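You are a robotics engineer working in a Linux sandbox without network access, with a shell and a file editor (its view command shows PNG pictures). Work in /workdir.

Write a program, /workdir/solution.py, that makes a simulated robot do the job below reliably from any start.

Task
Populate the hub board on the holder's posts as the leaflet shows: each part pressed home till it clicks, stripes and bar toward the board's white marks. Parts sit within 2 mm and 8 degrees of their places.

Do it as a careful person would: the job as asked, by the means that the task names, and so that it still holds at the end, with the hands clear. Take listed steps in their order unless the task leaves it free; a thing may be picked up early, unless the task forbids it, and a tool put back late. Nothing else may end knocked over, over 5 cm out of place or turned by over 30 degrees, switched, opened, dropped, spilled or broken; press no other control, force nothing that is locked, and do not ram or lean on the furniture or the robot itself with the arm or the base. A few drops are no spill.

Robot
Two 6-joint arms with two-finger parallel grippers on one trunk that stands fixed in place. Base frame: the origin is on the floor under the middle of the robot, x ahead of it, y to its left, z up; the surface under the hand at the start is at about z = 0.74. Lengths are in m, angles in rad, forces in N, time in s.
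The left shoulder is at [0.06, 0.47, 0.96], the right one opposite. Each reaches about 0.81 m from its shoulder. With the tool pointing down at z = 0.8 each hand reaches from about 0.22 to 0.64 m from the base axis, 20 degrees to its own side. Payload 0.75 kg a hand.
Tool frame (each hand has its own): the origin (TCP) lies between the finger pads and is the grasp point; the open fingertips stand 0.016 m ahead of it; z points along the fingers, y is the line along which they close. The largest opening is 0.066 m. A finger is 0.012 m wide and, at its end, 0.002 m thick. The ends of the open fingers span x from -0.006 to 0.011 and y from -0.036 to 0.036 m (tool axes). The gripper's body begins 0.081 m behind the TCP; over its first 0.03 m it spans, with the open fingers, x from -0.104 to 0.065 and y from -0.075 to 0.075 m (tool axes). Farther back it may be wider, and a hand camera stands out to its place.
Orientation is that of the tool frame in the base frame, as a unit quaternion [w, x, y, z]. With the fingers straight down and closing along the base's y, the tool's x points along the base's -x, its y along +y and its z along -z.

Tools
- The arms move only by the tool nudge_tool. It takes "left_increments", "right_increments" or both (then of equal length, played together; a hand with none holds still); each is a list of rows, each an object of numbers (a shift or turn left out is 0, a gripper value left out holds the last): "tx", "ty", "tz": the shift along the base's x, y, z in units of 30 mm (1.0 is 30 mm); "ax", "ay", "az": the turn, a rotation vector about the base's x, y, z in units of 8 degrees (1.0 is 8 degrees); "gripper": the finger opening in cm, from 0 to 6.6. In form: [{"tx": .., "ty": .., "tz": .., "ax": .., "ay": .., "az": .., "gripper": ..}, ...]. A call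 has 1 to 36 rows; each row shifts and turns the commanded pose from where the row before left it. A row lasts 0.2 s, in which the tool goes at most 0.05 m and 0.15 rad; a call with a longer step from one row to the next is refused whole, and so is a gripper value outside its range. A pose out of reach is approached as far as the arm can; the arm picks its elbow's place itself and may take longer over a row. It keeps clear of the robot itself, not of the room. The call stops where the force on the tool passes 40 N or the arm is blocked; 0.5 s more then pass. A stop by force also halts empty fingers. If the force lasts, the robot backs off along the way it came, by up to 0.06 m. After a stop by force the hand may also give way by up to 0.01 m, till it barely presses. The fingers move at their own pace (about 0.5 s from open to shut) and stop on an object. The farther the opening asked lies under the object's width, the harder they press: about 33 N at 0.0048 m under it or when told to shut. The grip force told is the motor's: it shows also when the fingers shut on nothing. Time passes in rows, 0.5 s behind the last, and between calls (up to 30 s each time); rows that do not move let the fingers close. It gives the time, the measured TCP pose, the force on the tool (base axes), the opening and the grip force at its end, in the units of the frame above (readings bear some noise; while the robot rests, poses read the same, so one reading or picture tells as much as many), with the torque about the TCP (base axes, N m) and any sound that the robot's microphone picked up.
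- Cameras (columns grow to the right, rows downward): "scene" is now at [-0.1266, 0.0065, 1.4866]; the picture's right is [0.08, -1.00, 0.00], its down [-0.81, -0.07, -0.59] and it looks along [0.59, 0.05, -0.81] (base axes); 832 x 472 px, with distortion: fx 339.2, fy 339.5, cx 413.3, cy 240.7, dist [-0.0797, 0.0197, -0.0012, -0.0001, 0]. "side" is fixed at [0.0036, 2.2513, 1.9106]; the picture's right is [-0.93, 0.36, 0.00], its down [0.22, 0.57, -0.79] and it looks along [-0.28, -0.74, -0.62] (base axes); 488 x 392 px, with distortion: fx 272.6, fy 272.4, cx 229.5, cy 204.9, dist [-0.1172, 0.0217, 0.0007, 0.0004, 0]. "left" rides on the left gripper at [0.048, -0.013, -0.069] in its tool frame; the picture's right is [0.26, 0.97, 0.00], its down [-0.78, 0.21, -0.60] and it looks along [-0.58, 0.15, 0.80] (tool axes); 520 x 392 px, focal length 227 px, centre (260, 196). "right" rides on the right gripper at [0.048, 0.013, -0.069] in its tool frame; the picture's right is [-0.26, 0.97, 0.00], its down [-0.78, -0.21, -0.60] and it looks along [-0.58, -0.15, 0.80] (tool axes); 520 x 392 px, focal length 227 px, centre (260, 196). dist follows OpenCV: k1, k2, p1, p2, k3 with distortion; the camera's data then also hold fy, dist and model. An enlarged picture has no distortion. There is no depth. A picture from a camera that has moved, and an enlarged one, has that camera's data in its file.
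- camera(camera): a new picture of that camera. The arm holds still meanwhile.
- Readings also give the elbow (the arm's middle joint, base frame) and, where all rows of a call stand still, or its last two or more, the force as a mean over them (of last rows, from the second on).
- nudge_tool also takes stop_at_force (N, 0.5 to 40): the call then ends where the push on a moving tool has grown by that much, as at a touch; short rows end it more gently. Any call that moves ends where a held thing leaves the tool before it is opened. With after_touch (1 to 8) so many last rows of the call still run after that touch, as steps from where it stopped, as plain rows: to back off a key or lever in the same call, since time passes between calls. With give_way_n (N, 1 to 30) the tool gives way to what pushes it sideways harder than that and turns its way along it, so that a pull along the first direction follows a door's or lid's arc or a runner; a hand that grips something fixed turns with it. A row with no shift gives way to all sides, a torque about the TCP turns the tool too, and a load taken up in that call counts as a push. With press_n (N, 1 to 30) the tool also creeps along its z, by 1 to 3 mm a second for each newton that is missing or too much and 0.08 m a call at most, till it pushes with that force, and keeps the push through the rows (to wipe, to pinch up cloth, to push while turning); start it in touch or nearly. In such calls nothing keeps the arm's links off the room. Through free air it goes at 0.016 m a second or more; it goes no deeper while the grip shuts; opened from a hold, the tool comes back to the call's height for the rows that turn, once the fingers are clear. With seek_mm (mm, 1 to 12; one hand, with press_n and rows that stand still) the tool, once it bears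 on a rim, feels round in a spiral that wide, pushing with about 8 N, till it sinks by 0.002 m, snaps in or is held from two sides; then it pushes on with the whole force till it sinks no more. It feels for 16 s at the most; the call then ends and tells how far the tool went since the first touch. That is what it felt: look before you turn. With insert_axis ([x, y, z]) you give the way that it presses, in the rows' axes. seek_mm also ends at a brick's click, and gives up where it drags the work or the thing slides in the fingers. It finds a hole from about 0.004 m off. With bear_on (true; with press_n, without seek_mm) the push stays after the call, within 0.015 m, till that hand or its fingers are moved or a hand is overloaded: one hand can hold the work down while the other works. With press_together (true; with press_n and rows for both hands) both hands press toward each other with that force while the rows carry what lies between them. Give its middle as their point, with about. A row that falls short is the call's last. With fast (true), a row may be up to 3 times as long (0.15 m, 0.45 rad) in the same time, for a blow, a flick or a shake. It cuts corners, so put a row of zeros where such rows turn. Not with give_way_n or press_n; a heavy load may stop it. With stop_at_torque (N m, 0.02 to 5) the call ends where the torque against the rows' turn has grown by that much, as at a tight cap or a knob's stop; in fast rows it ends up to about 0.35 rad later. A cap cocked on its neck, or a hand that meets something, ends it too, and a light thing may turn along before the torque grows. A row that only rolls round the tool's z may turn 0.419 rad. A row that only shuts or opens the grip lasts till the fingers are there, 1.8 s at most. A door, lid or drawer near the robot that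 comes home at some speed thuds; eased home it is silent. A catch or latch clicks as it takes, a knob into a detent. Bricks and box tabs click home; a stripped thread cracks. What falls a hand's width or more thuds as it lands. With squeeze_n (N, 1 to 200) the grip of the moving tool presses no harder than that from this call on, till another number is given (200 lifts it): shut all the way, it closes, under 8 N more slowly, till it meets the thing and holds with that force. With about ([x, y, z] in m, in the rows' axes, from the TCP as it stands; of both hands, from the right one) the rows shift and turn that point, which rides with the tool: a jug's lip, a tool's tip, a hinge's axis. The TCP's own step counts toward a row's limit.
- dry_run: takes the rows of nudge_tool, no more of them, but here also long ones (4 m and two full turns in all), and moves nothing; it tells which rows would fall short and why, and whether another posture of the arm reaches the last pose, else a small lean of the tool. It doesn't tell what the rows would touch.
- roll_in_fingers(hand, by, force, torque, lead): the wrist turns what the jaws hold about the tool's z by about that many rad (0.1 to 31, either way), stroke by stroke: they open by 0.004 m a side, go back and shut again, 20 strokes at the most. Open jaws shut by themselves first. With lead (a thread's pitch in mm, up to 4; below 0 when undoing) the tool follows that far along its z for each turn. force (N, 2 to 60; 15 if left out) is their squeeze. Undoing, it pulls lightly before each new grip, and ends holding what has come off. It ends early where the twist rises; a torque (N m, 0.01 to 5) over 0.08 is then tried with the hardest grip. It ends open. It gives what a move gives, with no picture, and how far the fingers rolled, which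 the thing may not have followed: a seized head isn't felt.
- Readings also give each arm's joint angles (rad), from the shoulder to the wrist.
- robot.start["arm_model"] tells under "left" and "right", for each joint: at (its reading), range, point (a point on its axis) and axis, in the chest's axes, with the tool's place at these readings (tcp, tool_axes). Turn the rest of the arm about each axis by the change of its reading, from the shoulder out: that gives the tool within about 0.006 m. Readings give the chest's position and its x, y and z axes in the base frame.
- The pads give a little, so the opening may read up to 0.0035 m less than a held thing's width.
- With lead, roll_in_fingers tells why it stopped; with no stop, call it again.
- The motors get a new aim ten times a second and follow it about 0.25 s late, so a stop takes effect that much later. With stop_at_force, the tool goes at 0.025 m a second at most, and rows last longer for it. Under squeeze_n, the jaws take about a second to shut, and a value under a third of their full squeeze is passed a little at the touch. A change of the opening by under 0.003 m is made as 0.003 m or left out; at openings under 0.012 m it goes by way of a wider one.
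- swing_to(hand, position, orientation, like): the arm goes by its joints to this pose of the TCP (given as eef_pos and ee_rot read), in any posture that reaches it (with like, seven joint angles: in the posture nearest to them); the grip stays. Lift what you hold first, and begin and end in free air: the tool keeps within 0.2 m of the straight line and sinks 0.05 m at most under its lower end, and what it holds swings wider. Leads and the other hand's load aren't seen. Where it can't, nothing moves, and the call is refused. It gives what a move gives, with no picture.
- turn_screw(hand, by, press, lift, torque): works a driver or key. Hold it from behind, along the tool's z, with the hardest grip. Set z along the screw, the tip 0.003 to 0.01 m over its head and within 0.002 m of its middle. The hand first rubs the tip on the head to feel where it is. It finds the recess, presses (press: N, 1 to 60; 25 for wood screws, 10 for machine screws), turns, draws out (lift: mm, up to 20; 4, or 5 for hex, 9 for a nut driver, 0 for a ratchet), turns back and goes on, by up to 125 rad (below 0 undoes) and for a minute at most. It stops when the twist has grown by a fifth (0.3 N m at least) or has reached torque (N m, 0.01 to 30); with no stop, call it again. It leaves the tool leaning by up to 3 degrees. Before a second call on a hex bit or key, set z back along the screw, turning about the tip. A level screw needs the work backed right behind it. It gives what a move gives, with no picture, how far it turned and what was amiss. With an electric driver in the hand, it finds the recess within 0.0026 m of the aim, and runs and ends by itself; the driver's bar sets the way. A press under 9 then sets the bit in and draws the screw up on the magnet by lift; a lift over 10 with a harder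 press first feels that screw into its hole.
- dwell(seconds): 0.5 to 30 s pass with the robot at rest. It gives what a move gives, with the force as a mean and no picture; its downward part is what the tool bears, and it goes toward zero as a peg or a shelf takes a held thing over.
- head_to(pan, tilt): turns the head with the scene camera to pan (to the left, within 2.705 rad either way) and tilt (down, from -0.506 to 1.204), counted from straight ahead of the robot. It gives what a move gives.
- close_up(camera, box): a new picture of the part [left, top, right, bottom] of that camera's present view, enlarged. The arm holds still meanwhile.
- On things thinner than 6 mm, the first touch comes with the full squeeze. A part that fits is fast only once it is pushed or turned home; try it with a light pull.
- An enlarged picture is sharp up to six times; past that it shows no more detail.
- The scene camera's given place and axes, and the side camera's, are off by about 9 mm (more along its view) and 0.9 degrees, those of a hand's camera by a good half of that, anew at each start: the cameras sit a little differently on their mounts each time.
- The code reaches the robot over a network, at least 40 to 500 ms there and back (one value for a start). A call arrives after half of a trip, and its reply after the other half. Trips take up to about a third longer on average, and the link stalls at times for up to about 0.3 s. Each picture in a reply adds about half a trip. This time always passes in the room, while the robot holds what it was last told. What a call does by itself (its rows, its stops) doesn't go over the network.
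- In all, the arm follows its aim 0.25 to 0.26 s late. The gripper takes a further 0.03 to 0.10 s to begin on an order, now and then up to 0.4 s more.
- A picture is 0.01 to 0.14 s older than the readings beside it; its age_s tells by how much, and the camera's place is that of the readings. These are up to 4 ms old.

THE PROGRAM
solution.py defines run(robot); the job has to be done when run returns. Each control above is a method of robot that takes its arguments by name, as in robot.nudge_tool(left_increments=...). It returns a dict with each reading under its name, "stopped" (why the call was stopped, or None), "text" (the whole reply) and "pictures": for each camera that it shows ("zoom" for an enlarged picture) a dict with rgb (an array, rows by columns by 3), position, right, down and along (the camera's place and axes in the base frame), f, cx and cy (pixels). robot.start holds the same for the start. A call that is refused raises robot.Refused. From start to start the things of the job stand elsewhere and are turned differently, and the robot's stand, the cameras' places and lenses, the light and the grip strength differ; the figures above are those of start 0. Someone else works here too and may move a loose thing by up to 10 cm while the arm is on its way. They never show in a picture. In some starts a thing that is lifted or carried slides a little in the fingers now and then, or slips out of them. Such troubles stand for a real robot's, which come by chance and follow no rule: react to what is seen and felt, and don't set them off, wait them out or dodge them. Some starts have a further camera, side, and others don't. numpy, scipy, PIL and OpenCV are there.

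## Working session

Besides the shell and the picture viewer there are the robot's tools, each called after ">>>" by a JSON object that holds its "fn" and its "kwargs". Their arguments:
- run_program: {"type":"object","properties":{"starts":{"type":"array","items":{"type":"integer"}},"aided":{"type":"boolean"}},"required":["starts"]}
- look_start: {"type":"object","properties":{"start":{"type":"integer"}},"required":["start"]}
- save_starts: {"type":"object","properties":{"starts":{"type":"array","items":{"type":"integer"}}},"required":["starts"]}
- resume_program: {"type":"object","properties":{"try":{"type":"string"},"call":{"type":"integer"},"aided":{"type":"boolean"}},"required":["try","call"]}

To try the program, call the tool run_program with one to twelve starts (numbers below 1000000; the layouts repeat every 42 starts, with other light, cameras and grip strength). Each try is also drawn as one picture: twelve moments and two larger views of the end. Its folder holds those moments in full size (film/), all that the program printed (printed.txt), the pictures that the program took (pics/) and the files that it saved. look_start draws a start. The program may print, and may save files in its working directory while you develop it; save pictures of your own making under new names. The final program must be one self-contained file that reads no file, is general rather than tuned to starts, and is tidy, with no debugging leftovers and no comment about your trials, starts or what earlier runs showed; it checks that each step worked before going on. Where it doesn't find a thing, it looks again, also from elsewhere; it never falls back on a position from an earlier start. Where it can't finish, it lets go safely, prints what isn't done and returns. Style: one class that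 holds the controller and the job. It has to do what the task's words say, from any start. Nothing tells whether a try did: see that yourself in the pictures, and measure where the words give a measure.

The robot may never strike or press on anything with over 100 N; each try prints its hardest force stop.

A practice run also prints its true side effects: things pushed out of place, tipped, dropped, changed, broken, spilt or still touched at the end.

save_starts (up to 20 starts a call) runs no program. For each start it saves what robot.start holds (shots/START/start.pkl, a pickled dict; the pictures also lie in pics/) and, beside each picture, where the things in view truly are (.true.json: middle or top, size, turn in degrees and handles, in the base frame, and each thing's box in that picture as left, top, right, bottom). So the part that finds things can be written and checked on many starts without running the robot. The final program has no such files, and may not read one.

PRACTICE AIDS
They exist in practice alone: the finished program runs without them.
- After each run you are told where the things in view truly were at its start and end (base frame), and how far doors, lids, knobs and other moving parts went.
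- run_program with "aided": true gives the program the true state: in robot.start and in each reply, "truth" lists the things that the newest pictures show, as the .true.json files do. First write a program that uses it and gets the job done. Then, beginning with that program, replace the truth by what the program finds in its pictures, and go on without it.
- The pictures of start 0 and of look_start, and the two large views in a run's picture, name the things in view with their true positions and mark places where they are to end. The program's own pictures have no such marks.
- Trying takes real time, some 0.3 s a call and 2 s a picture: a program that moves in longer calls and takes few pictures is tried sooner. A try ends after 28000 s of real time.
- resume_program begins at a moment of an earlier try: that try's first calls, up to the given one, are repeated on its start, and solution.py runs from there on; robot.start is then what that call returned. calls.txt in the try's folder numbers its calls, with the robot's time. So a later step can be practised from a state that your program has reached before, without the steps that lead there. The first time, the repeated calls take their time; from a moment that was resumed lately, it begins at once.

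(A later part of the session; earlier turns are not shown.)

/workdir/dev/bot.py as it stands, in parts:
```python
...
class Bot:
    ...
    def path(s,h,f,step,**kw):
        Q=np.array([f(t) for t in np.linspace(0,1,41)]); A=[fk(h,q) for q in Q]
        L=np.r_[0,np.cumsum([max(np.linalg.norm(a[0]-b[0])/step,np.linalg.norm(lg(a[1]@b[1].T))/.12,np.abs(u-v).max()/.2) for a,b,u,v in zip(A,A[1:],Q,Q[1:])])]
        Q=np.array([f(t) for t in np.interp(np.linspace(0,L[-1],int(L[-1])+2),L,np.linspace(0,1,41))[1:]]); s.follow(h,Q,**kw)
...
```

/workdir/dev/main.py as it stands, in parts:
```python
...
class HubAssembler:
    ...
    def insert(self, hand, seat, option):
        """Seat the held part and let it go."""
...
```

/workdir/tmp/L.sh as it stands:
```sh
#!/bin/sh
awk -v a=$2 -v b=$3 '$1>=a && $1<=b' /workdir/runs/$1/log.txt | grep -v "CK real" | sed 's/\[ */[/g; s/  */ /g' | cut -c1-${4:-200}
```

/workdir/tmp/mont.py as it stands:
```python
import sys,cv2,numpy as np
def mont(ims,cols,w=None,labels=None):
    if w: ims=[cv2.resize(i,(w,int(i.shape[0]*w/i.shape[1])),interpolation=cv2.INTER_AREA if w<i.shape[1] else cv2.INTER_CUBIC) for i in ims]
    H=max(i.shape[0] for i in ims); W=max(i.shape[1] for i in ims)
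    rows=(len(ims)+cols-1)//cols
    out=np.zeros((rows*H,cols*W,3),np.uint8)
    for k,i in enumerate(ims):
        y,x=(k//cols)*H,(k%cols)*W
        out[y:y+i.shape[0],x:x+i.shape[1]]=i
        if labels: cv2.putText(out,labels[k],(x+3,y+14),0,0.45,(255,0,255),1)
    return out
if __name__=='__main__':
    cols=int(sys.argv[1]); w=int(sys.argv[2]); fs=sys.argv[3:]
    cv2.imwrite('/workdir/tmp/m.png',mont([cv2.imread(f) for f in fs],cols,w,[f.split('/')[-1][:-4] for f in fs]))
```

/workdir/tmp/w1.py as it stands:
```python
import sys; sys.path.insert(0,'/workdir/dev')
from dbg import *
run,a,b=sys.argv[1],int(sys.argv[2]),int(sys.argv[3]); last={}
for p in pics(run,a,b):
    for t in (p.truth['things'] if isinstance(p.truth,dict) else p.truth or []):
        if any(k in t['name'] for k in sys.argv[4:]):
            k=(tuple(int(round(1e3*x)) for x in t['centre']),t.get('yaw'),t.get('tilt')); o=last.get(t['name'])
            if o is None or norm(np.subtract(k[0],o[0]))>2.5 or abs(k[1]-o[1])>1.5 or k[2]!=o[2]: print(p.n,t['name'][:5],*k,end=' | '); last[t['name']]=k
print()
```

View /workdir/tmp/m.png

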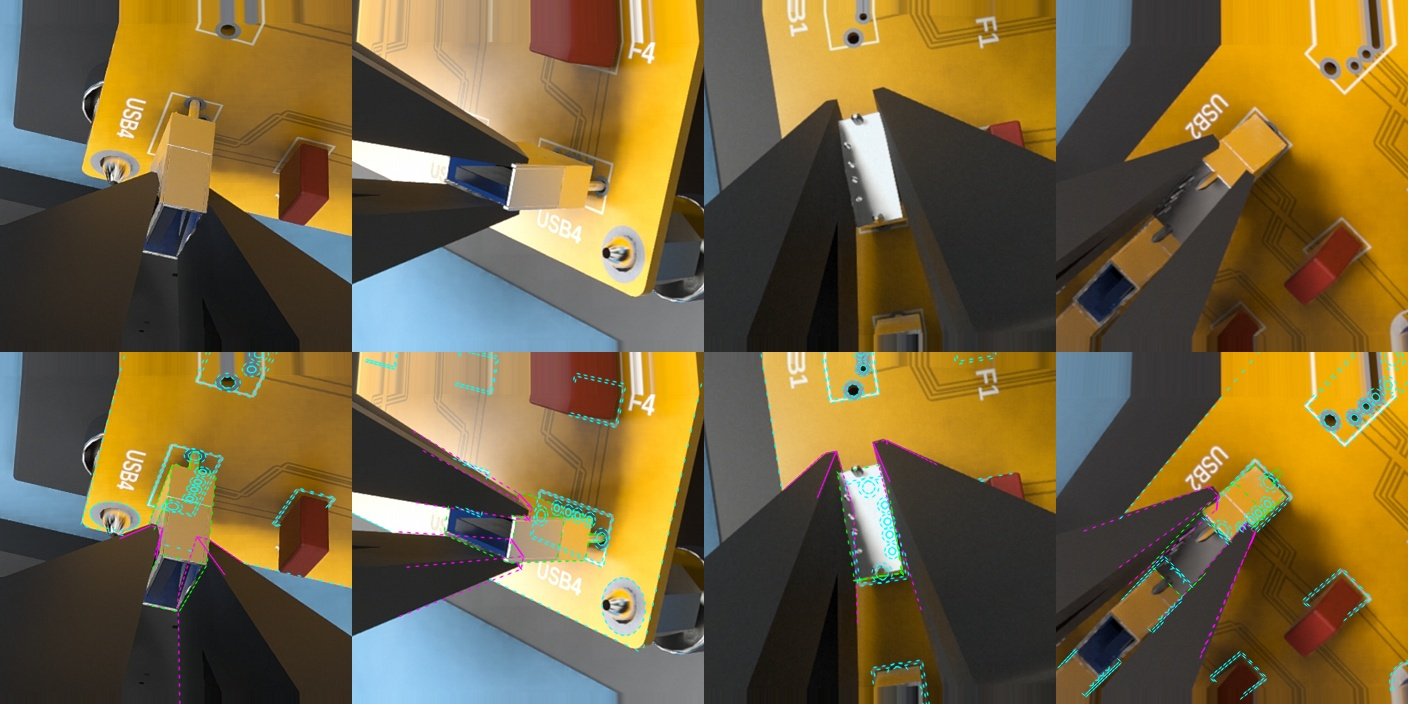

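```bash
cd /workdir && tmp/L.sh 041_start31 1340 1412 200 | grep -v "holder\|settle"; grep "examine.*] usb" runs/041_start31/log.txt | sed 's/\[ */[/g; s/  */ /g'; echo; tmp/L.sh 041_start33 1540 1615 200 | grep -v "holder\|settle"; grep "examine.*] usb" runs/041_start33/log.txt | sed 's/\[ */[/g; s/  */ /g'; sed -n 150,215p src/b_kit.py
```

```text
1341 t3006 last fit 0.74
1345 t3012 closed gap 13.3 for 14.2 err [-0.61 -0.46 0.13] [0. -0. -0.]
1347 t3015 hold r usb True views 1 share 0.70 len 133 d [0.17 -0.24 0.52] rot [0.03 0.04 0.02] mid [8.2 -0.24 15.64] gap 13.3 bite [14.96 1.81]
1347 t3015 HANDOVER from right cost 1.1 offer 0.8 at [427. -59. 801.] w 6.2
1354 t3027 hold r usb True views 2 share 0.75 len 204 d [-0.13 0.03 0.09] rot [-0.04 -0.03 -0.02] mid [8.06 -0.21 15.73] gap 13.3 bite [13.84 1.83]
1354 t3027 last fit 0.75
1360 t3038 closed gap 4.9 for 6.2 err [0.53 -0.58 -0.52] [-0. -0. -0.]
1363 t3042 hold l usb True views 1 share 0.80 len 72 d [-0.55 -0.19 0.26] rot [0.02 0. -0. ] mid [8.11 -0.19 20.22] gap 4.9 bite [32.62 1.09]
1363 t3042 INSERT left ('usb', 42, -42) cost 1.0 tilt 30 q3 1.25 travel 9.0
1369 t3054 hold l usb True views 2 share 0.71 len 145 d [0.27 0. -0.94] rot [-0.01 -0.01 -0.01] mid [8.37 -0.18 19.28] gap 4.9 bite [40.11 0.31]
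1369 t3054 board d [-0.29 -0.5 -0.18] [0.48 0.57 -1.47] share 0.59 | tips [-1.77 1.14 5.12] rot [0.01 -0. 0.01]
1378 t3074 feel 0.2,-0.5,-1.4/6/8N 0.0,-1.0,-1.4/7/7N 0.6,-0.3,-1.6/4/10N 0.4,-0.4,-1.5/3/8N 0.2,-0.1,-1.6/4/8N 0.3,0.1,-0.6/3/8N 1.3,-0.5,-0.7/9/9N -0.2,-0.3,-1.8/9/7N
1381 t3076 hold l usb True views 2 share 0.70 len 144 d [0.15 -0.03 -0.46] rot [0. 0.02 0. ] mid [8.52 -0.21 18.82] gap 4.9 bite [44.22 0.23]
1381 t3076 board d [0.73 0.36 -0.08] [0.2 0.03 -3.32] share 0.46 | tips [0.29 -0.07 -1.2 ] rot [0. 0. 0.01]
1385 t3079 hold l usb True views 2 share 0.69 len 144 d [-0.01 0.01 -0.06] rot [-0. 0. 0.] mid [8.51 -0.2 18.76] gap 4.9 bite [45. 0.25]
1385 t3079 board d [0.04 -0.17 -0.24] [0.18 1.05 0.56] share 0.61 | tips [-1.59 -1.98 0.36] rot [0. 0.01 0.01]
1395 t3101 feel 0.9,-0.2,-0.3/-1/8N 1.1,0.4,-0.2/6/8N -0.4,-0.6,-1.3/4/6N -0.4,0.1,-1.0/1/7N -0.5,0.5,-1.0/3/7N 0.2,-0.2,-1.1/5/4N 0.7,-0.4,-0.1/6/7N -0.6,-1.0,-1.2/1/7N
1398 t3102 hold l usb True views 2 share 0.68 len 145 d [0.03 -0.01 -0.08] rot [0.01 0.02 0.01] mid [8.54 -0.21 18.68] gap 4.9 bite [45.68 0.4 ]
1398 t3102 board d [0.32 -0.07 0.24] [-0.09 -0.22 1.3 ] share 0.47 | tips [0.59 0.85 0.22] rot [0. 0.02 -0.01]
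1411 t3131 feel 1.1,-1.0,-0.2/8/8N 1.9,0.0,-0.2/7/7N -0.1,0.6,-1.3/8/7N 0.4,0.2,-1.5/7/6N -0.3,0.7,-1.3/4/7N -0.3,-1.4,-0.5/6/7N 0.1,0.1,-1.4/8/7N 0.1,-0.1,-1.5/3/5N
87 t189 examine [354. -40. 754.] usb [348. -38.1 753.1] [0. 1. -0.] beside 0.01 usb:79/0.79 host:13/0.42 jack:7/0.43
97 t214 examine [402. -120. 754.] usb [413.8 -124.3 753.1] [0. -1. -0.] beside 0.03 usb:40/0.59 large_cap:16/0.24 usb:12/0.35
126 t280 examine [417. 156. 754.] usb [414. 155.7 753.1] [0. 1. -0.] beside 0.13 usb:73/0.76 host:12/0.34 large_cap:11/0.27
210 t498 examine [642. 244. 754.] usb [652.1 254.3 742.8] [-0. 1. -0.] beside 0.03 usb:65/0.70 crystal:13/0.41 host:8/0.32
1990 t4112 examine [412. -90. 765.] usb [410.5 -91.1 764.9] [1. 0. -0.] beside 0.04 usb:48/0.66
2051 t4250 examine [356. -82. 757.] usb [355.6 -82.7 757.1] [1. 0. -0.] beside 0.02 usb:55/0.71

1543 t3353 hold r usb True views 2 share 0.72 len 214 d [0.16 0.07 -0.22] rot [-0.01 0.02 -0. ] mid [-2.53 -0. 15.47] gap 13.2 bite [12.28 1.68]
1543 t3353 last fit 0.72
1547 t3359 closed gap 13.0 for 14.2 err [-0.6 0.05 0.4 ] [-0. -0. 0.01]
1550 t3363 hold l usb True views 1 share 0.67 len 86 d [-1.76 0.43 1.7 ] rot [-0. 0.07 -0.01] mid [6.53 0.45 20.44] gap 13.0 bite [20.09 0.68]
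1550 t3363 INSERT left ('usb', 14, -42) cost 1.3 tilt 34 q3 1.22 travel 9.0
1557 t3382 hold l usb True views 2 share 0.63 len 173 d [0.68 -0.29 -1.61] rot [-0. -0.07 0.02] mid [7.21 0.16 18.83] gap 13.0 bite [32.43 0.32]
1557 t3382 board d [-0.37 0.12 -0.31] [-2.03 1.1 -2.81] share 0.67 | tips [-1.25 1.37 7.94] rot [0.08 0. -0.01]
1568 t3406 feel 2.6,-0.2,-0.4/-1/9N 1.5,1.6,-0.5/-0/10N 1.3,2.1,-0.5/3/9N 1.6,0.0,-0.5/4/10N 0.5,1.5,-0.7/3/11N -0.6,0.2,-3.4/-1/6N
1572 t3410 hold l usb True views 2 share 0.61 len 185 d [0.07 -0.12 -0.19] rot [0.01 0. 0. ] mid [7.28 0.04 18.64] gap 13.0 bite [33.31 0.29]
1572 t3410 board d [0.3 -0.75 0.17] [1.87 -0.49 -0.77] share 0.48 | tips [-0.13 -0.22 -2.97] rot [0. 0.01 -0.01]
1579 t3418 TEXT heard: snap
1580 t3419 press way 2.4 -0.2,0.1,-0.4/7N -0.2,0.2,-0.5/11N -0.2,0.1,-0.5/15N -0.1,0.1,-0.7/18N -0.1,0.1,-0.7/21N -0.1,0.1,-0.9/23N 0.1,-0.0,-2.3/25N -0.1,-0.2,-2.1/-0N
1582 t3422 inserted True 16
1582 t3422 STAGE ('usb', -14, -42) {}
1582 t3422 PICK left usb [347. 256. 753.] cost 6.4 own 1.1 tilt 0 hz -0.00 w 14.25 9.0 bite [18.3 1.52]
1584 t3430 last fit 0.60
1589 t3439 closed gap 13.0 for 14.2 err [-0.21 -0.32 0.24] [0. -0. 0.]
1591 t3441 hold l usb True views 1 share 0.59 len 93 d [-1. 0.45 0.12] rot [0.02 0.01 -0.02] mid [6.63 0.46 15.23] gap 13.0 bite [22.54 1.56]
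1591 t3441 HANDOVER from left cost 3.1 offer 2.5 at [371. -37. 806.] w 6.2
1598 t3452 hold l usb True views 2 share 0.76 len 163 d [0.24 -0.22 -0.39] rot [0.03 -0.02 0.02] mid [6.86 0.23 14.84] gap 13.0 bite [22.54 1.38]
1598 t3452 last fit 0.76
1605 t3465 closed gap 5.0 for 6.2 err [0.52 0.52 -0.25] [-0. 0. -0.]
1608 t3469 hold r usb True views 1 share 0.78 len 66 d [0.64 -0.61 -0.99] rot [0.04 0. 0.02] mid [-5.17 -0.59 17. ] gap 5.0 bite [42.84 0.81]
1608 t3469 INSERT right ('usb', -14, -42) cost 1.7 tilt 40 q3 0.95 travel 9.0
1615 t3488 hold r usb True views 2 share 0.60 len 138 d [0.62 0.18 -0.65] rot [-0.02 0.02 0.03] mid [-4.55 -0.41 16.35] gap 5.0 bite [56.04 0.77]
1615 t3488 board d [0.13 0.07 0.13] [0.02 1.27 1.21] share 0.51 | tips [-2.35 1.79 7.84] rot [0. 0.03 -0.04]
91 t201 examine [397. 121. 754.] usb [395.8 117.2 753.1] [-0. 1. -0.] beside 0.01 usb:68/0.71 host:7/0.33 crystal:5/0.32
98 t216 examine [339. 258. 754.] usb [347.4 256.4 753.1] [-0. -1. 0.] beside 0.07 usb:45/0.61 jack:11/0.47 host:7/0.33
125 t291 examine [593. -190. 744.] usb [602.2 -190.3 743.1] [-0. -1. -0.] beside 0.02 usb:41/0.55 usb:40/0.58 crystal:5/0.33
139 t346 examine [364. -120. 754.] usb [362.4 -118.8 753.1] [0. 1. -0.] beside 0.02 usb:75/0.78 large_cap:22/0.33 host:16/0.37
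1691 t3603 examine [369. 2. 753.] usb [369.6 6.7 753.1] [0. -1. -0.] beside 0.01 usb:70/0.75
1925 t4066 examine [370. 74. 753.] usb [370.6 73.9 753.1] [0. -1. 0.] beside 0.02 usb:66/0.79
        bar = np.array([(-9, y, height, 0, 0, 1) for y in np.linspace(-4, 4, 9)])
        paint = [('green', 8, faces((width - 3, depth, card[2]), CHIP_SPACER * EZ)), ('white', 25, bar), ('dim', 25, bar * [-1, 1, 1, 1, 1, 1])]
    elif kind == 'crystal':
        x = (width - depth) / 2
        for r, z, weight in ((2., height, 1), (2.35, 0, 1), (2.35, .8, .5)):
            edges += [line((-x, s * r, z), (x, s * r, z), weight) for s in (-1, 1)]
            edges += [ring(r, (s * x, 0, z), weight, (-s * np.pi / 2, (2 - s) * np.pi / 2)) for s in (-1, 1)]
        edges += [limbs((s * x, 0, .8), (s * x, 0, height), 2.) for s in (-1, 1)]
        solids = [(0, 0, 0, height, x + .2, 2.)] + [(s * x, 0, 0, height, 2., 0) for s in (-1, 1)]
    elif kind == 'coil':
        flanges = ((0, 2.5), (height - 2.5, height))
        edges += [ring(radius, z * EZ) for z in np.ravel(flanges)] + [limbs(a * EZ, b * EZ, radius) for a, b in flanges]
        edges += [limbs(2.5 * EZ, (height - 2.5) * EZ, 5.65, .5)]
        solids = [(0, 0, a, b, radius, 0) for a, b in flanges] + [(0, 0, 0, height, 5.65, 0)]
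        paint = [('copper', 20, sleeve(5.65, circle, (4, 6, 8, 10)))]
    elif part.round:
        half, low, high, disc = .6, 2.5 + radius / 10, height - .65, radius - .7
        chord = np.array([.18, np.sqrt(1 - .18 ** 2), 0]) * disc + height * EZ
        edges += [limbs(2.5 * EZ, (height - .5) * EZ, radius), limbs(.5 * EZ, 1.3 * EZ, radius), ring(radius - .35, .1 * EZ),
                  ring(radius - .15, 2.3 * EZ, .5), ring(radius - .2, (height - .3) * EZ, .7),
                  ring(disc, height * EZ, 1, (1.4, 2 * np.pi - 1.4)), line(chord, chord * [1, -1, 1], 3)]
        stripe = [ring(radius, z * EZ, 1, (-half, half)) for z in (low, high)]
        stripe += [line(radius * direction(a) + low * EZ, radius * direction(a) + high * EZ) for a in (-half, half)]
        solids, levels = [(0, 0, .3, height - .1, radius - .2, 0)], np.linspace(low + 1, high - 1, 5)
        paint = [(part.colour, 20, sleeve(radius, circle[2:-1], levels)),
                 ('white', 15, sleeve(radius, (-.35, 0, .35), levels)),
                 ('dim', 15, sleeve(radius, np.pi + np.array([-.35, 0, .35]), levels))]
    elif kind == 'fuse':
        edges += [box(part.size, bevel=.4)]
        solids = [block((width, depth - .5, height - .5), .25 * EZ), block((width - .5, depth, height - .5), .25 * EZ),
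                  block((width - .5, depth - .5, height))]
        paint = [('red', 20, faces(part.size))]
    else:
        edges += [box(part.size)]
        paint = [('black', 15, faces(part.size))] if kind == 'jack' else []
    return edge_model(edges, solids, (height - pin_length(kind)) / 2 * EZ, paint, stripe)


@lru_cache(None)
def board_model(filled=()):
    """The board's print and headers, with the parts that fill these seats standing in the way."""
    feet = [np.r_[CHIP_SEAT, 0] + s * HEADER_OFFSET * EY for s in (-1, 1)]
    edges = [box(HEADER_SIZE, foot, .7) for foot in feet] + [ring(4., post, .5) for post in POSTS]
    edges += [rectangle(BOARD_SIZE, ORIGIN, .2, 2.)]
    for kind, u, v in SEATS:
        part, centre = PARTS[kind], np.array([u, v, 0.])
        for size in (np.array(part.outline) + margin * len(part.outline) for margin in (-.2, .2)):
            edges += [rectangle(size, centre, .4) if len(size) == 2 else ring(size[0], centre, .4, step=1.5)]
        if kind != 'chip':
            for places, r, weight in ((part.pins, part.hole[1], 1), (part.fine, .5, .3)):
                for x, y in places:
                    edges += [ring(r, centre + (x, y, 0), 2), ring(r + .6, centre + (x, y, 0), weight)]
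    solids = [block(HEADER_SIZE, foot) for foot in feet]
    for seat in filled:
        x, y, low, high, a, b = block(PARTS[seat[0]].size, seat_pose(seat)[:3, 3] - .3 * EZ)
        solids.append((x, y, low, high, a, 0 if PARTS[seat[0]].round else b))
    return edge_model(edges, solids)


def finger_model(gap):
    edges, corners = [], ((0, 0), (1, 0), (1, 1), (0, 1))
    for side, i in product((-1, 1), range(4)):
        end = finger_point(side, gap, *corners[i], 0.)
        edges += [line(finger_point(side, gap, *corners[i - 1], 0.), end, 1.5, step=.9),
                  line(end, finger_point(side, gap, *corners[i], 16.), .7)]
    return edge_model(edges, middle=TIP)
```

```bash
cd /workdir && python3 - <<'E'
import sys; sys.path.insert(0,'/workdir/dev')
from dbg import *
L=[['041_start31/f0097_ex.jpg','041_start31/f1354_hold.jpg'],['041_start33/f0098_ex.jpg','041_start33/f1598_hold.jpg']]
im=np.vstack([np.hstack([cv2.imread('runs/'+f)[:,:704] for f in row]) for row in L])
cv2.imwrite('tmp/m.png',im)
E
```

```text
(no output)
```

View /workdir/tmp/m.png

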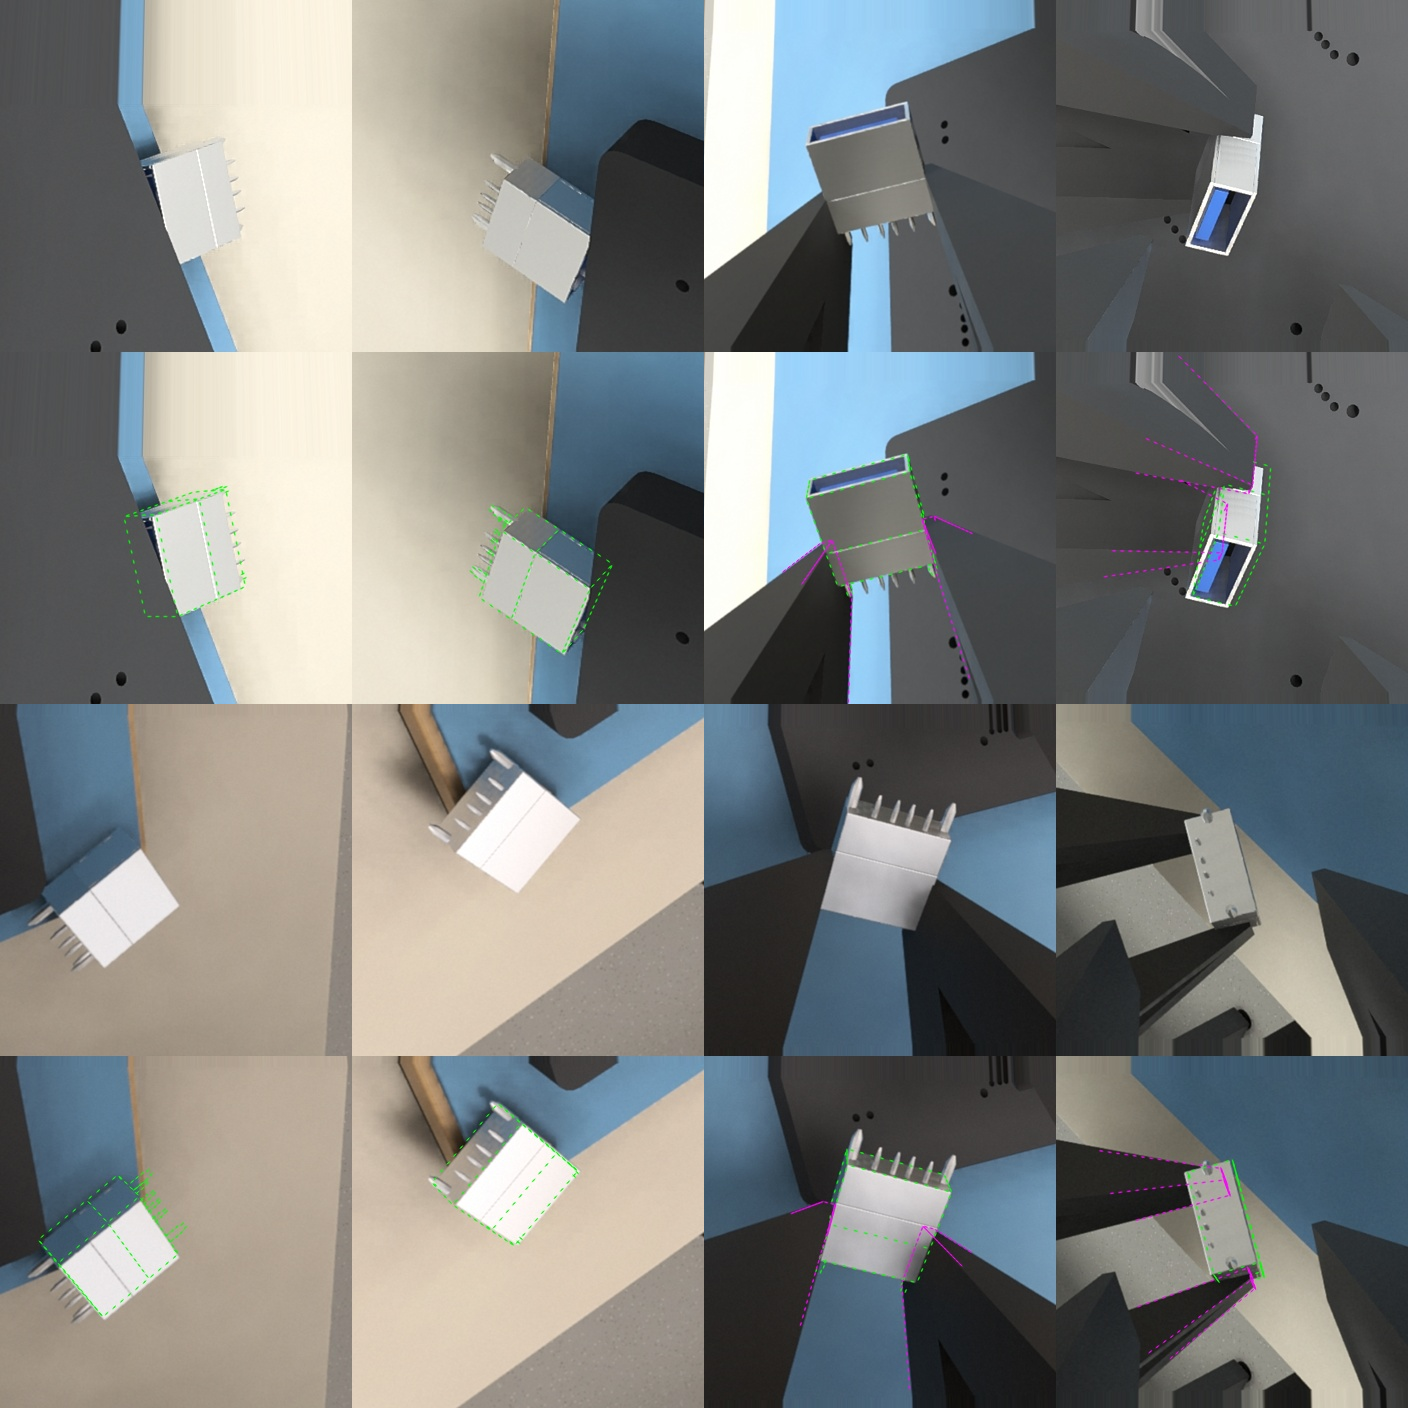

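```bash
cd /workdir && grep -n "crystal" runs/041_start7/log.txt | sed 's/\[ */[/g; s/  */ /g' | cut -c1-170 | grep -v "examine.*None\|] \(usb\|fuse\|small_cap\|host\|jack\|coil\|chip\|large_cap\) " | head -30; python3 tmp/w1.py 041_start7 0 700 crystal "hub board" holder; cat runs/041_start7/printed.txt | head -5
```

```text
1:0 t0 STAGE calibrate {'chip': 1, 'crystal': 1, 'fuse': 4, 'small_cap': 4, 'coil': 1, 'large_cap': 1, 'jack': 1, 'host': 1, 'usb': 4}
5:65 t146 STAGE survey {'chip': 1, 'crystal': 1, 'fuse': 4, 'small_cap': 4, 'coil': 1, 'large_cap': 1, 'jack': 1, 'host': 1, 'usb': 4}
15:106 t236 examine [597. -35. 744.] crystal [601. -37.2 742. ] [-0. 1. -0.] beside 0.05 crystal:32/0.66 usb:14/0.37 host:9/0.34
26:141 t338 PICK right crystal [601. -37. 742.] cost 19.6 own 19.6 rough tilt 39 hz 0.36 w 19.0 6.0 bite [12.79 0.27]
34:163 t412 examine [415. -89. 755.] crystal [416.5 -88.7 755. ] [0. 1. -0.] beside 0.01 crystal:38/0.71
85:266 t621 STAGE ('crystal', 0, 16) {}
86:266 t621 TROUBLE no crystal is within reach
87:266 t621 PICK right crystal [417. -89. 755.] cost 42.1 own 29.1 rough tilt 21 hz -0.26 w 18.0 6.0 bite [4.24 0.33]
180:697 t2214 examine [487. -93. 773.] crystal [483.3 -105.3 766.7] [-0. -1. -0.] beside 0.41 crystal:21/0.52 crystal:18/0.47 coil:12/0.30
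181:697 t2214 TROUBLE no crystal is within reach
183:697 t2214 PICK right crystal [483. -105. 767.] cost 41.8 own 22.8 rough tilt 0 hz 0.00 w 11.0 6.0 bite [7.61 0.82]
184:701 t2254 TROUBLE a crystal is not where it was
187:715 t2301 examine [486. -94. 773.] crystal [484. -104.3 767.8] [-0. 1. -0.] beside 0.34 crystal:24/0.55 crystal:23/0.54 coil:20/0.32
188:715 t2301 PICK right crystal [484. -104. 768.] cost 38.5 own 19.5 rough tilt 1 hz 0.01 w 11.0 6.0 bite [15.71 0.63]
189:718 t2330 TROUBLE a crystal is not where it was
191:726 t2349 examine [486. -94. 773.] crystal [484.2 -105. 765.1] [-0. -1. -0.] beside 0.41 crystal:19/0.50 host:16/0.37 coil:15/0.29
192:726 t2349 TROUBLE no crystal is within reach
194:726 t2349 TROUBLE no crystal is within reach
195:726 t2349 TROUBLE no crystal is within reach
196:726 t2349 TROUBLE no crystal is within reach
197:726 t2349 TROUBLE no crystal is within reach
198:726 t2349 TROUBLE no crystal is within reach
199:726 t2349 TROUBLE no crystal is within reach
200:726 t2349 TROUBLE no crystal is within reach
201:726 t2349 TROUBLE no crystal is within reach
202:726 t2349 TROUBLE no crystal is within reach
203:726 t2349 TROUBLE no crystal is within reach
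204:726 t2349 GIVE UP advance (('crystal', 0, 16),) no crystal is within reach
4 large (516, 45, 769) -90.0 0 | 5 tall  (604, -36, 742) -9.0 92 | 161 tall  (419, -88, 755) 45.0 92 | 184 large (488, 25, 781) -90.0 0 | 194 large (488, 25, 769) -90.0 0 | 215 large (472, -104, 783) -93.0 1 | 218 large (471, -106, 784) -90.0 0 | 228 large (471, -105, 772) -90.0 0 | 282 tall  (422, -89, 755) 47.0 92 | 
filled 12
```

```bash
cd /workdir && grep -h -B1 "press way" runs/04[01]_*/log.txt >/dev/null; for r in runs/041_* runs/040_*; do awk '/ INSERT /{k=$5} /heard: snap/{s=1} / press way/{ if(s) print k, last; s=0} /board d/{last=$0; sub(/.*tips/,"",last); gsub(/[][]/," ",last)}' $r/log.txt; done | awk '{z[$1]=z[$1] " " $4} END{for(k in z) print k, z[k]}' | while read k rest; do echo $k $(echo $rest | tr ' ' '\n' | sort -n | tr '\n' ' '); done
```

```text
('jack', -3.15 -3.08 -3.02 -2.75 -2.64 -2.61 -2.41 -2.32
('coil', -3.36 -3.3 -3.23 -3.21 -3.15 -3.14 -3.1 -3.08 -2.93 -2.87 -2.86
('fuse', -3.14 -3.08 -3.03 -3.03 -3. -2.96 -2.95 -2.93 -2.92 -2.91 -2.9 -2.89 -2.88 -2.87 -2.86 -2.84 -2.84 -2.81 -2.81 -2.81 -2.8 -2.79 -2.78 -2.78 -2.77 -2.75 -2.73 -2.68 -2.67 -2.67 -2.64 -2.64 -2.64 -2.63 -2.58 -2.52 -2.5 -2.45 -2.36 -2.31 -2.12 -2.12 -2.08 -2.07 -1.81 -1.74 -1.67 -1.66 -1.64
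('crystal', -3.31 -3.23 -3.22 -3.21 -3.13 -3.12 -3.08 -3.03 -2.97 -2.92 -2.44 -2.1
('host', -3.14 -3.05 -2.94 -2.8 -2.61 -2.38 -1.5 -1.45
('small_cap', -3.52 -3.34 -3.29 -3.29 -3.28 -3.25 -3.24 -3.24 -3.21 -3.18 -3.17 -3.14 -3.14 -3.13 -3.12 -3.11 -3.1 -3.09 -3.08 -3.06 -3.04 -3.01 -3. -2.97 -2.94 -2.9 -2.9 -2.89 -2.86 -2.8 -2.78 -2.67 -2.67 -2.66 -2.62 -2.52 -2.36 -2.36 -2.21 -2.11 -1.97 -1.77 -1.67
('usb', -3.3 -3.29 -3.25 -3.24 -3.21 -3.2 -3.19 -3.19 -3.13 -3.1 -3.1 -3.1 -2.99 -2.99 -2.97 -2.97 -2.9 -2.84 -2.77 -2.76 -2.75 -2.67 -2.5 -2.43 -2.39 -2.33 -1.59
('large_cap', -3.4 -3.38 -3.27 -3.19 -3.17 -2.94 -2.93 -2.69 -2.48 -2.39 -2.34
('chip', -4.79 -4.73 -4.54 -4.45 -4.43 -4.37 -4.36 -4.11 -4.03 -4.01 -3.49 -3.38 -3.27 -3.17 -3.06
```

```bash
cd /workdir && grep -B3 -A8 "jack is not where" runs/041_start0/log.txt | grep -v CK | sed 's/\[ */[/g; s/  */ /g' | cut -c1-170; grep "] jack" runs/041_start0/log.txt | head -2 | cut -c1-150; echo; grep -B7 -A1 "does not go" runs/041_start24/log.txt | grep -v "CK\|settle\|last fit" | sed 's/\[ */[/g; s/  */ /g' | cut -c1-190 | head -60
```

```text
115 t296 examine [365.  73. 754.] jack [359.   75.3 754.8] [ 1.  0. -0.] beside 0.01 jack:60/0.73 large_cap:24/0.33 host:14/0.41
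1335 t3080 examine [322. -71. 760.] jack [315.5 -83.  754.8] [ 1.  0. -0.] beside 0.01 jack:56/0.74 jack:27/0.45

491 t1262 closed gap 3.5 for 4.0 err [0.13 -0.53 0.13] [0. 0. 0.01]
494 t1266 hold l fuse True views 1 share 0.58 len 53 d [0.69 0.66 -0.56] rot [-0.02 -0.05 -0.02] mid [11.56 0.67 16.19] gap 3.2 bite [12.29 1.93]
494 t1266 INSERT left ('fuse', -14, -23) cost 2.7 tilt 37 q3 1.04 travel 9.0
502 t1290 hold l fuse True views 2 share 0.53 len 88 d [3.5 -0.58 -4.36] rot [0.02 0.64 -0.07] mid [15.06 0.09 11.83] gap 3.2 bite [1.64 1.47]
502 t1290 board d [-0.2 0.82 -0.31] [-1.83 1.93 -1.32] share 0.67 | tips [-8.65 -0.91 11.02] rot [-0.04 0.64 0.05]
502 t1290 TROUBLE a fuse does not go into its holes
--
636 t1606 closed gap 3.2 for 4.0 err [-0.38 0.13 0.07] [-0. 0. -0.]
639 t1610 hold r fuse True views 1 share 0.61 len 38 d [-0.55 -0.04 -0.22] rot [0.04 -0.04 -0. ] mid [6.02 -0.04 18.57] gap 3.2 bite [21.52 1.04]
639 t1610 INSERT right ('fuse', 42, -23) cost 1.9 tilt 28 q3 0.97 travel 9.0
645 t1620 hold r fuse True views 2 share 0.47 len 90 d [2.23 -0.02 -0.4 ] rot [-0.02 0.68 0.08] mid [8.25 -0.06 18.17] gap 3.2 bite [13.42 2.73]
645 t1620 board d [-0.78 -0.76 -0.12] [-2.7 -3.55 3.77] share 0.46 | tips [4.39 2.12 9.62] rot [-0.04 -0.68 -0.05]
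645 t1620 TROUBLE a fuse does not go into its holes
--
1027 t2396 closed gap 6.7 for 7.8 err [-0.9 -0.13 0.2 ] [-0.01 0. -0. ]
1029 t2399 hold r small_cap True views 1 share 0.66 len 64 d [-0.13 -0.24 -0.42] rot [-0.03 -0.02 0.03] mid [4.42 -0.25 17.11] gap 6.7 bite [3.15 0. ]
1029 t2399 INSERT right ('small_cap', 42, -4) cost 5.9 tilt 42 q3 0.90 travel 9.0
1035 t2413 hold r small_cap True views 2 share 0.73 len 130 d [0.82 0.21 -1.41] rot [-0. 0.02 -0. ] mid [5.23 -0.04 15.7 ] gap 6.7 bite [5.23 0. ]
1035 t2413 board d [-0.45 -1.25 -0.13] [-1.56 0.93 3.72] share 0.72 | tips [-0.85 1.31 8.82] rot [-0.01 0.02 -0.01]
1035 t2413 TROUBLE a small_cap does not go into its holes
--
1057 t2482 closed gap 6.7 for 7.8 err [-0.32 -0.08 -0.68] [-0. -0. 0.]
1059 t2484 hold r small_cap True views 1 share 0.54 len 67 d [-0.3 -0.32 -0.25] rot [-0. -0.04 0.04] mid [3.66 -0.33 18.13] gap 6.7 bite [2.5 0. ]
1059 t2484 INSERT right ('small_cap', 42, -4) cost 4.9 tilt 42 q3 1.26 travel 9.0
1065 t2498 hold r small_cap True views 2 share 0.69 len 132 d [1.71 0.63 -3.05] rot [-0.03 0.02 -0.01] mid [5.37 0.31 15.08] gap 6.7 bite [7.3 0. ]
1065 t2498 board d [-0.11 0.52 -0.14] [-0.66 -0.4 1.65] share 0.47 | tips [-1.09 0.21 10.62] rot [0.03 0.01 -0.02]
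1065 t2498 TROUBLE a small_cap does not go into its holes
--
1670 t3742 closed gap 10.7 for 12.0 err [0.28 0.12 -0. ] [-0. 0.01 -0. ]
1673 t3746 hold l host True views 1 share 0.73 len 93 d [-1.95 0.6 0.31] rot [-0.01 -0. -0.04] mid [8.75 0.6 20.94] gap 10.7 bite [25.68 2.25]
1673 t3746 INSERT left ('host', -37, 41) cost 5.1 tilt 40 q3 0.92 travel 4.0
1679 t3760 hold l host True views 2 share 0.63 len 161 d [-0.17 0.01 0.54] rot [0. 0. 0.01] mid [8.58 0.61 21.48] gap 10.7 bite [21.37 2.6 ]
1679 t3760 board d [-0.06 0.38 -0.23] [-0.44 -0.65 4.56] share 0.67 | tips [0.81 0.82 5.1 ] rot [-0. -0. -0.01]
1679 t3760 TROUBLE a host does not go into its holes
```

```bash
cd /workdir && grep -B2 -A4 "jack is not where\|fingers missed\|cannot be handed\|not made out\|fell short: stopped in row [35]" runs/041_start*/log.txt | grep -v "CK\|last fit" | sed 's/\[ */[/g; s/  */ /g; s/runs.041_start//; s/.log.txt//' | cut -c1-210
```

```text
0-225 t583 HANDOVER from left cost 4.4 offer 3.3 at [366. 11. 825.] w 22
0-232 t601 hold l chip True views 2 share 0.71 len 367 d [0.04 0.02 0.12] rot [0.56 -0.01 -3.09] mid [3.07 0.03 11.88] gap 17.8 bite [6.21 1.59]
0:233 t604 TROUBLE a chip cannot be handed over as it is held
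0-236 t608 hold l chip True views 1 share 0.68 len 203 d [-0.14 -0. 0.33] rot [-0.01 -0.02 -0. ] mid [2.92 0.03 12.21] gap 17.8 bite [3.71 2.09]
0-236 t608 HANDOVER from left cost 4.7 offer 3.5 at [335. -33. 824.] w 22
0-245 t633 hold l chip True views 2 share 0.73 len 369 d [0.18 0.01 -0.63] rot [-0. 0.02 0. ] mid [3.1 0.04 11.58] gap 17.8 bite [8.72 1.2 ]
--
10-493 t1207 HANDOVER from right cost 2.7 offer 2.2 at [414. -60. 800.] w 4.0
10-500 t1223 hold r fuse True views 2 share 0.75 len 95 d [2.35 0.56 -2.31] rot [-0.04 0.49 -0. ] mid [8.64 0.04 14.25] gap 7.2 bite [5.07 0.63]
10:501 t1226 TROUBLE a fuse cannot be handed over as it is held
10-504 t1229 hold r fuse True views 1 share 0.70 len 62 d [0.2 0.07 -1.04] rot [0.05 -0.07 -0. ] mid [8.84 0.12 13.21] gap 7.2 bite [6.87 0.23]
10-504 t1229 HANDOVER from right cost 2.7 offer 2.5 at [379. 33. 802.] w 4.0
10-512 t1245 hold r fuse True views 2 share 0.70 len 98 d [-0.38 -0.03 0.74] rot [-0.03 -0.02 -0.01] mid [8.46 0.08 13.95] gap 7.2 bite [6.61 0.41]
--
11-564 t1261 settle l 0.9 -1.8,0.3,-1.6 0.6,-1.0,1.0 1.6,-1.1,5.5 0.5,0.3,-2.0 1.8,-1.3,5.4
11-567 t1266 closed gap 22.1 for 15.0 err [-1.16 -1.35 -38.77] [0. -0.02 0.02]
11:567 t1266 TROUBLE the left fingers missed
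11-573 t1274 examine [328. 61. 744.] fuse [327.8 63.5 742.4] [-0.1 -0.99 0.02] beside 0.07 fuse:40/0.61 crystal:6/0.33 usb:2/0.27
--
11-584 t1301 settle l 0.9 0.5,-1.6,0.8 -0.4,2.4,-1.1 0.9,-2.3,1.0 -2.4,1.5,-1.7 0.4,-1.7,1.6
11-587 t1306 closed gap 22.1 for 15.0 err [2.95 6.36 -40.63] [-0.01 0. 0.01]
11:587 t1306 TROUBLE the left fingers missed
11-593 t1312 examine [327. 61. 744.] fuse [326.1 63.6 742.6] [-0.13 -0.99 -0.01] beside 0.06 fuse:41/0.62 crystal:10/0.38 usb:6/0.31
--
11-604 t1336 closed gap 12.0 for 14.0 err [1.07 1.41 0.96] [-0.01 0. 0. ]
11-605 t1337 TEXT stopped in row 3 (left hand): the held thing left the tool; the commanded pose is now the measured one
11:605 t1337 TROUBLE the left arm fell short: stopped in row 3 (left hand): the held thing left the tool; the commanded pose is now the measured one
11-614 t1352 examine [346. 139. 754.] None crystal:5/0.32 usb:-0/0.25 host:-3/0.22
11-620 t1366 examine [284. 79. 744.] None usb:7/0.31 crystal:5/0.32 host:1/0.26
11-624 t1380 examine [287. 49. 744.] None usb:7/0.31 crystal:3/0.29 host:2/0.27
--
11-908 t2036 hold r small_cap False views 2 share 0.36 len 81 d [0. 0. 0.] rot [0. 0. -0.] mid [8.02 -0.27 15.85] gap 6.5 bite [22.15 0. ]
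11-908 t2036 board d [-0.02 0.63 0.13] [0.4 -2.07 -2.05] share 0.62 | tips [-0.15 0.74 0.1 ] rot [0.01 0.01 -0. ]
11:908 t2036 TROUBLE the held small_cap is not made out
11-911 t2041 hold r small_cap True views 1 share 0.59 len 65 d [-0.21 0.15 0.44] rot [-0.08 -0.02 -0.08] mid [7.81 -0.12 16.29] gap 6.5 bite [19.68 0. ]
11-911 t2041 PUT right
11-913 t2060 settle r 1.5 1.0,0.3,-0.2
--
11-1168 t2605 STAGE ('jack', 37, 41) {}
11:1170 t2611 TROUBLE a jack is not where it was
11-1176 t2620 examine [324. 187. 744.] jack [320.8 187. 744.8] [1. -0. 0.] beside 0.07 jack:59/0.77 large_cap:16/0.31 crystal:10/0.39
--
2-589 t1519 HANDOVER from right cost 2.9 offer 2.4 at [366. -58. 799.] w 4.0
2-597 t1539 hold r fuse True views 2 share 0.64 len 100 d [0.96 0.13 -0.75] rot [0.07 0.48 0.02] mid [8.25 -0. 13.83] gap 7.3 bite [7.43 0.42]
2:598 t1543 TROUBLE a fuse cannot be handed over as it is held
2-601 t1546 hold r fuse True views 1 share 0.73 len 58 d [0.82 0.16 -1.4 ] rot [0.01 0.07 0.03] mid [9.07 0.16 12.43] gap 7.3 bite [6.4 0.31]
2-601 t1546 HANDOVER from right cost 2.9 offer 2.6 at [369. 31. 798.] w 8.4
2-609 t1564 hold r fuse True views 2 share 0.68 len 106 d [-0.46 -0.16 0.9 ] rot [-0.04 -0.05 0.01] mid [8.61 0. 13.34] gap 7.3 bite [6.86 0.29]
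--
24-313 t873 HANDOVER from right cost 7.8 offer 6.7 at [370. -55. 826.] w 22
24-321 t894 hold r chip True views 2 share 0.51 len 347 d [0.58 0.04 -1.99] rot [0.39 -0.03 -3.1 ] mid [7.04 -0.48 10.66] gap 17.7 bite [17.81 3.29]
24:322 t897 TROUBLE a chip cannot be handed over as it is held
24-324 t899 hold r chip True views 1 share 0.65 len 209 d [-0.6 -0.06 2.05] rot [-0.01 -0.09 -0.01] mid [6.44 -0.54 12.72] gap 17.7 bite [3.98 5.11]
24-324 t899 HANDOVER from right cost 8.4 offer 7.0 at [372. 34. 828.] w 22
24-334 t931 hold r chip True views 2 share 0.61 len 312 d [0.44 0.14 -1.24] rot [-0.03 0.02 -0.01] mid [6.89 -0.4 11.47] gap 17.7 bite [13.72 3.72]
--
24-619 t1575 settle r 0.9 0.3,0.4,-0.1
24-622 t1580 closed gap 12.5 for 4.0 err [2.6 0.32 -31.48] [-0. 0. 0.01]
24:622 t1580 TROUBLE the right fingers missed
24-625 t1584 hold l fuse True views 1 share 0.70 len 56 d [0.07 0.09 0.66] rot [-0.01 0.09 -0. ] mid [-2.68 0.71 14.56] gap 3.2 bite [5.73 2.18]
24-625 t1584 HANDOVER from left cost 2.4 offer 2.1 at [379. 13. 801.] w 4.0
24-632 t1599 hold l fuse True views 2 share 0.67 len 108 d [0.31 -0. -0.38] rot [0.02 -0.09 -0.01] mid [-2.37 0.71 14.18] gap 3.2 bite [8.79 2.06]
--
31-326 t776 TEXT stopped in row 3 (right hand): the held thing left the tool; the commanded pose is now the measured one
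31-326 t776 closed gap 2.6 for 4.0 err [2.55 -2.96 -0.05] [0.01 0.01 0.01]
31:326 t776 TROUBLE the left arm fell short: stopped in row 3 (right hand): the held thing left the tool; the commanded pose is now the measured one
31-337 t799 examine [441. 28. 754.] crystal [441. 30.6 752. ] [0. 1. -0.] beside 0.13 crystal:33/0.66 usb:15/0.38 jack:5/0.38
--
33-266 t672 closed gap 14.2 for 19.0 err [1.54 -0. -0.4 ] [0. -0. 0.]
33-267 t674 TEXT stopped in row 5 (right hand): the held thing left the tool; the commanded pose is now the measured one
33:267 t674 TROUBLE the right arm fell short: stopped in row 5 (right hand): the held thing left the tool; the commanded pose is now the measured one
33-278 t699 examine [551. -8. 773.] None host:15/0.40 crystal:11/0.41 crystal:7/0.35
33-284 t732 examine [561. -1. 773.] None coil:24/0.41 crystal:16/0.48 host:15/0.38
33-288 t760 examine [561. -19. 773.] None usb:6/0.31 large_cap:5/0.30 host:4/0.29
--
33-385 t1001 settle r 0.9 0.4,-0.3,0.4
33-388 t1006 closed gap 12.2 for 4.0 err [1.08 2.13 -34.54] [0. -0. 0.]
33:388 t1006 TROUBLE the right fingers missed
33-392 t1012 hold l fuse True views 1 share 0.51 len 19 d [0.05 0.14 -0.1 ] rot [-0.04 0. -0.05] mid [-1.39 0.05 13.36] gap 3.1 bite [17.02 1.5 ]
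33-392 t1012 HANDOVER from left cost 4.2 offer 4.1 at [376. -33. 800.] w 4.0
33-399 t1022 hold l fuse True views 2 share 0.67 len 52 d [0.85 -0.49 -0.56] rot [0.06 0.07 0.08] mid [-0.54 -0.44 12.8 ] gap 3.1 bite [24.09 1.06]
--
7-276 t648 settle r 0.9 0.2,1.3,1.9 0.3,0.7,1.9 0.4,-0.0,1.9 0.6,-0.3,1.9 0.6,0.4,1.9
7-279 t654 closed gap 25.1 for 18.0 err [-10.56 1.85 -32.4 ] [-0.01 0.01 -0. ]
7:279 t654 TROUBLE the right fingers missed
7-288 t673 examine [444. -98. 773.] None host:20/0.41 coil:15/0.40 host:11/0.34
7-293 t700 examine [443. -115. 773.] None usb:25/0.49 usb:21/0.42 host:18/0.40
7-298 t728 examine [444. -125. 773.] None coil:10/0.29 crystal:9/0.37 coil:8/0.28
```

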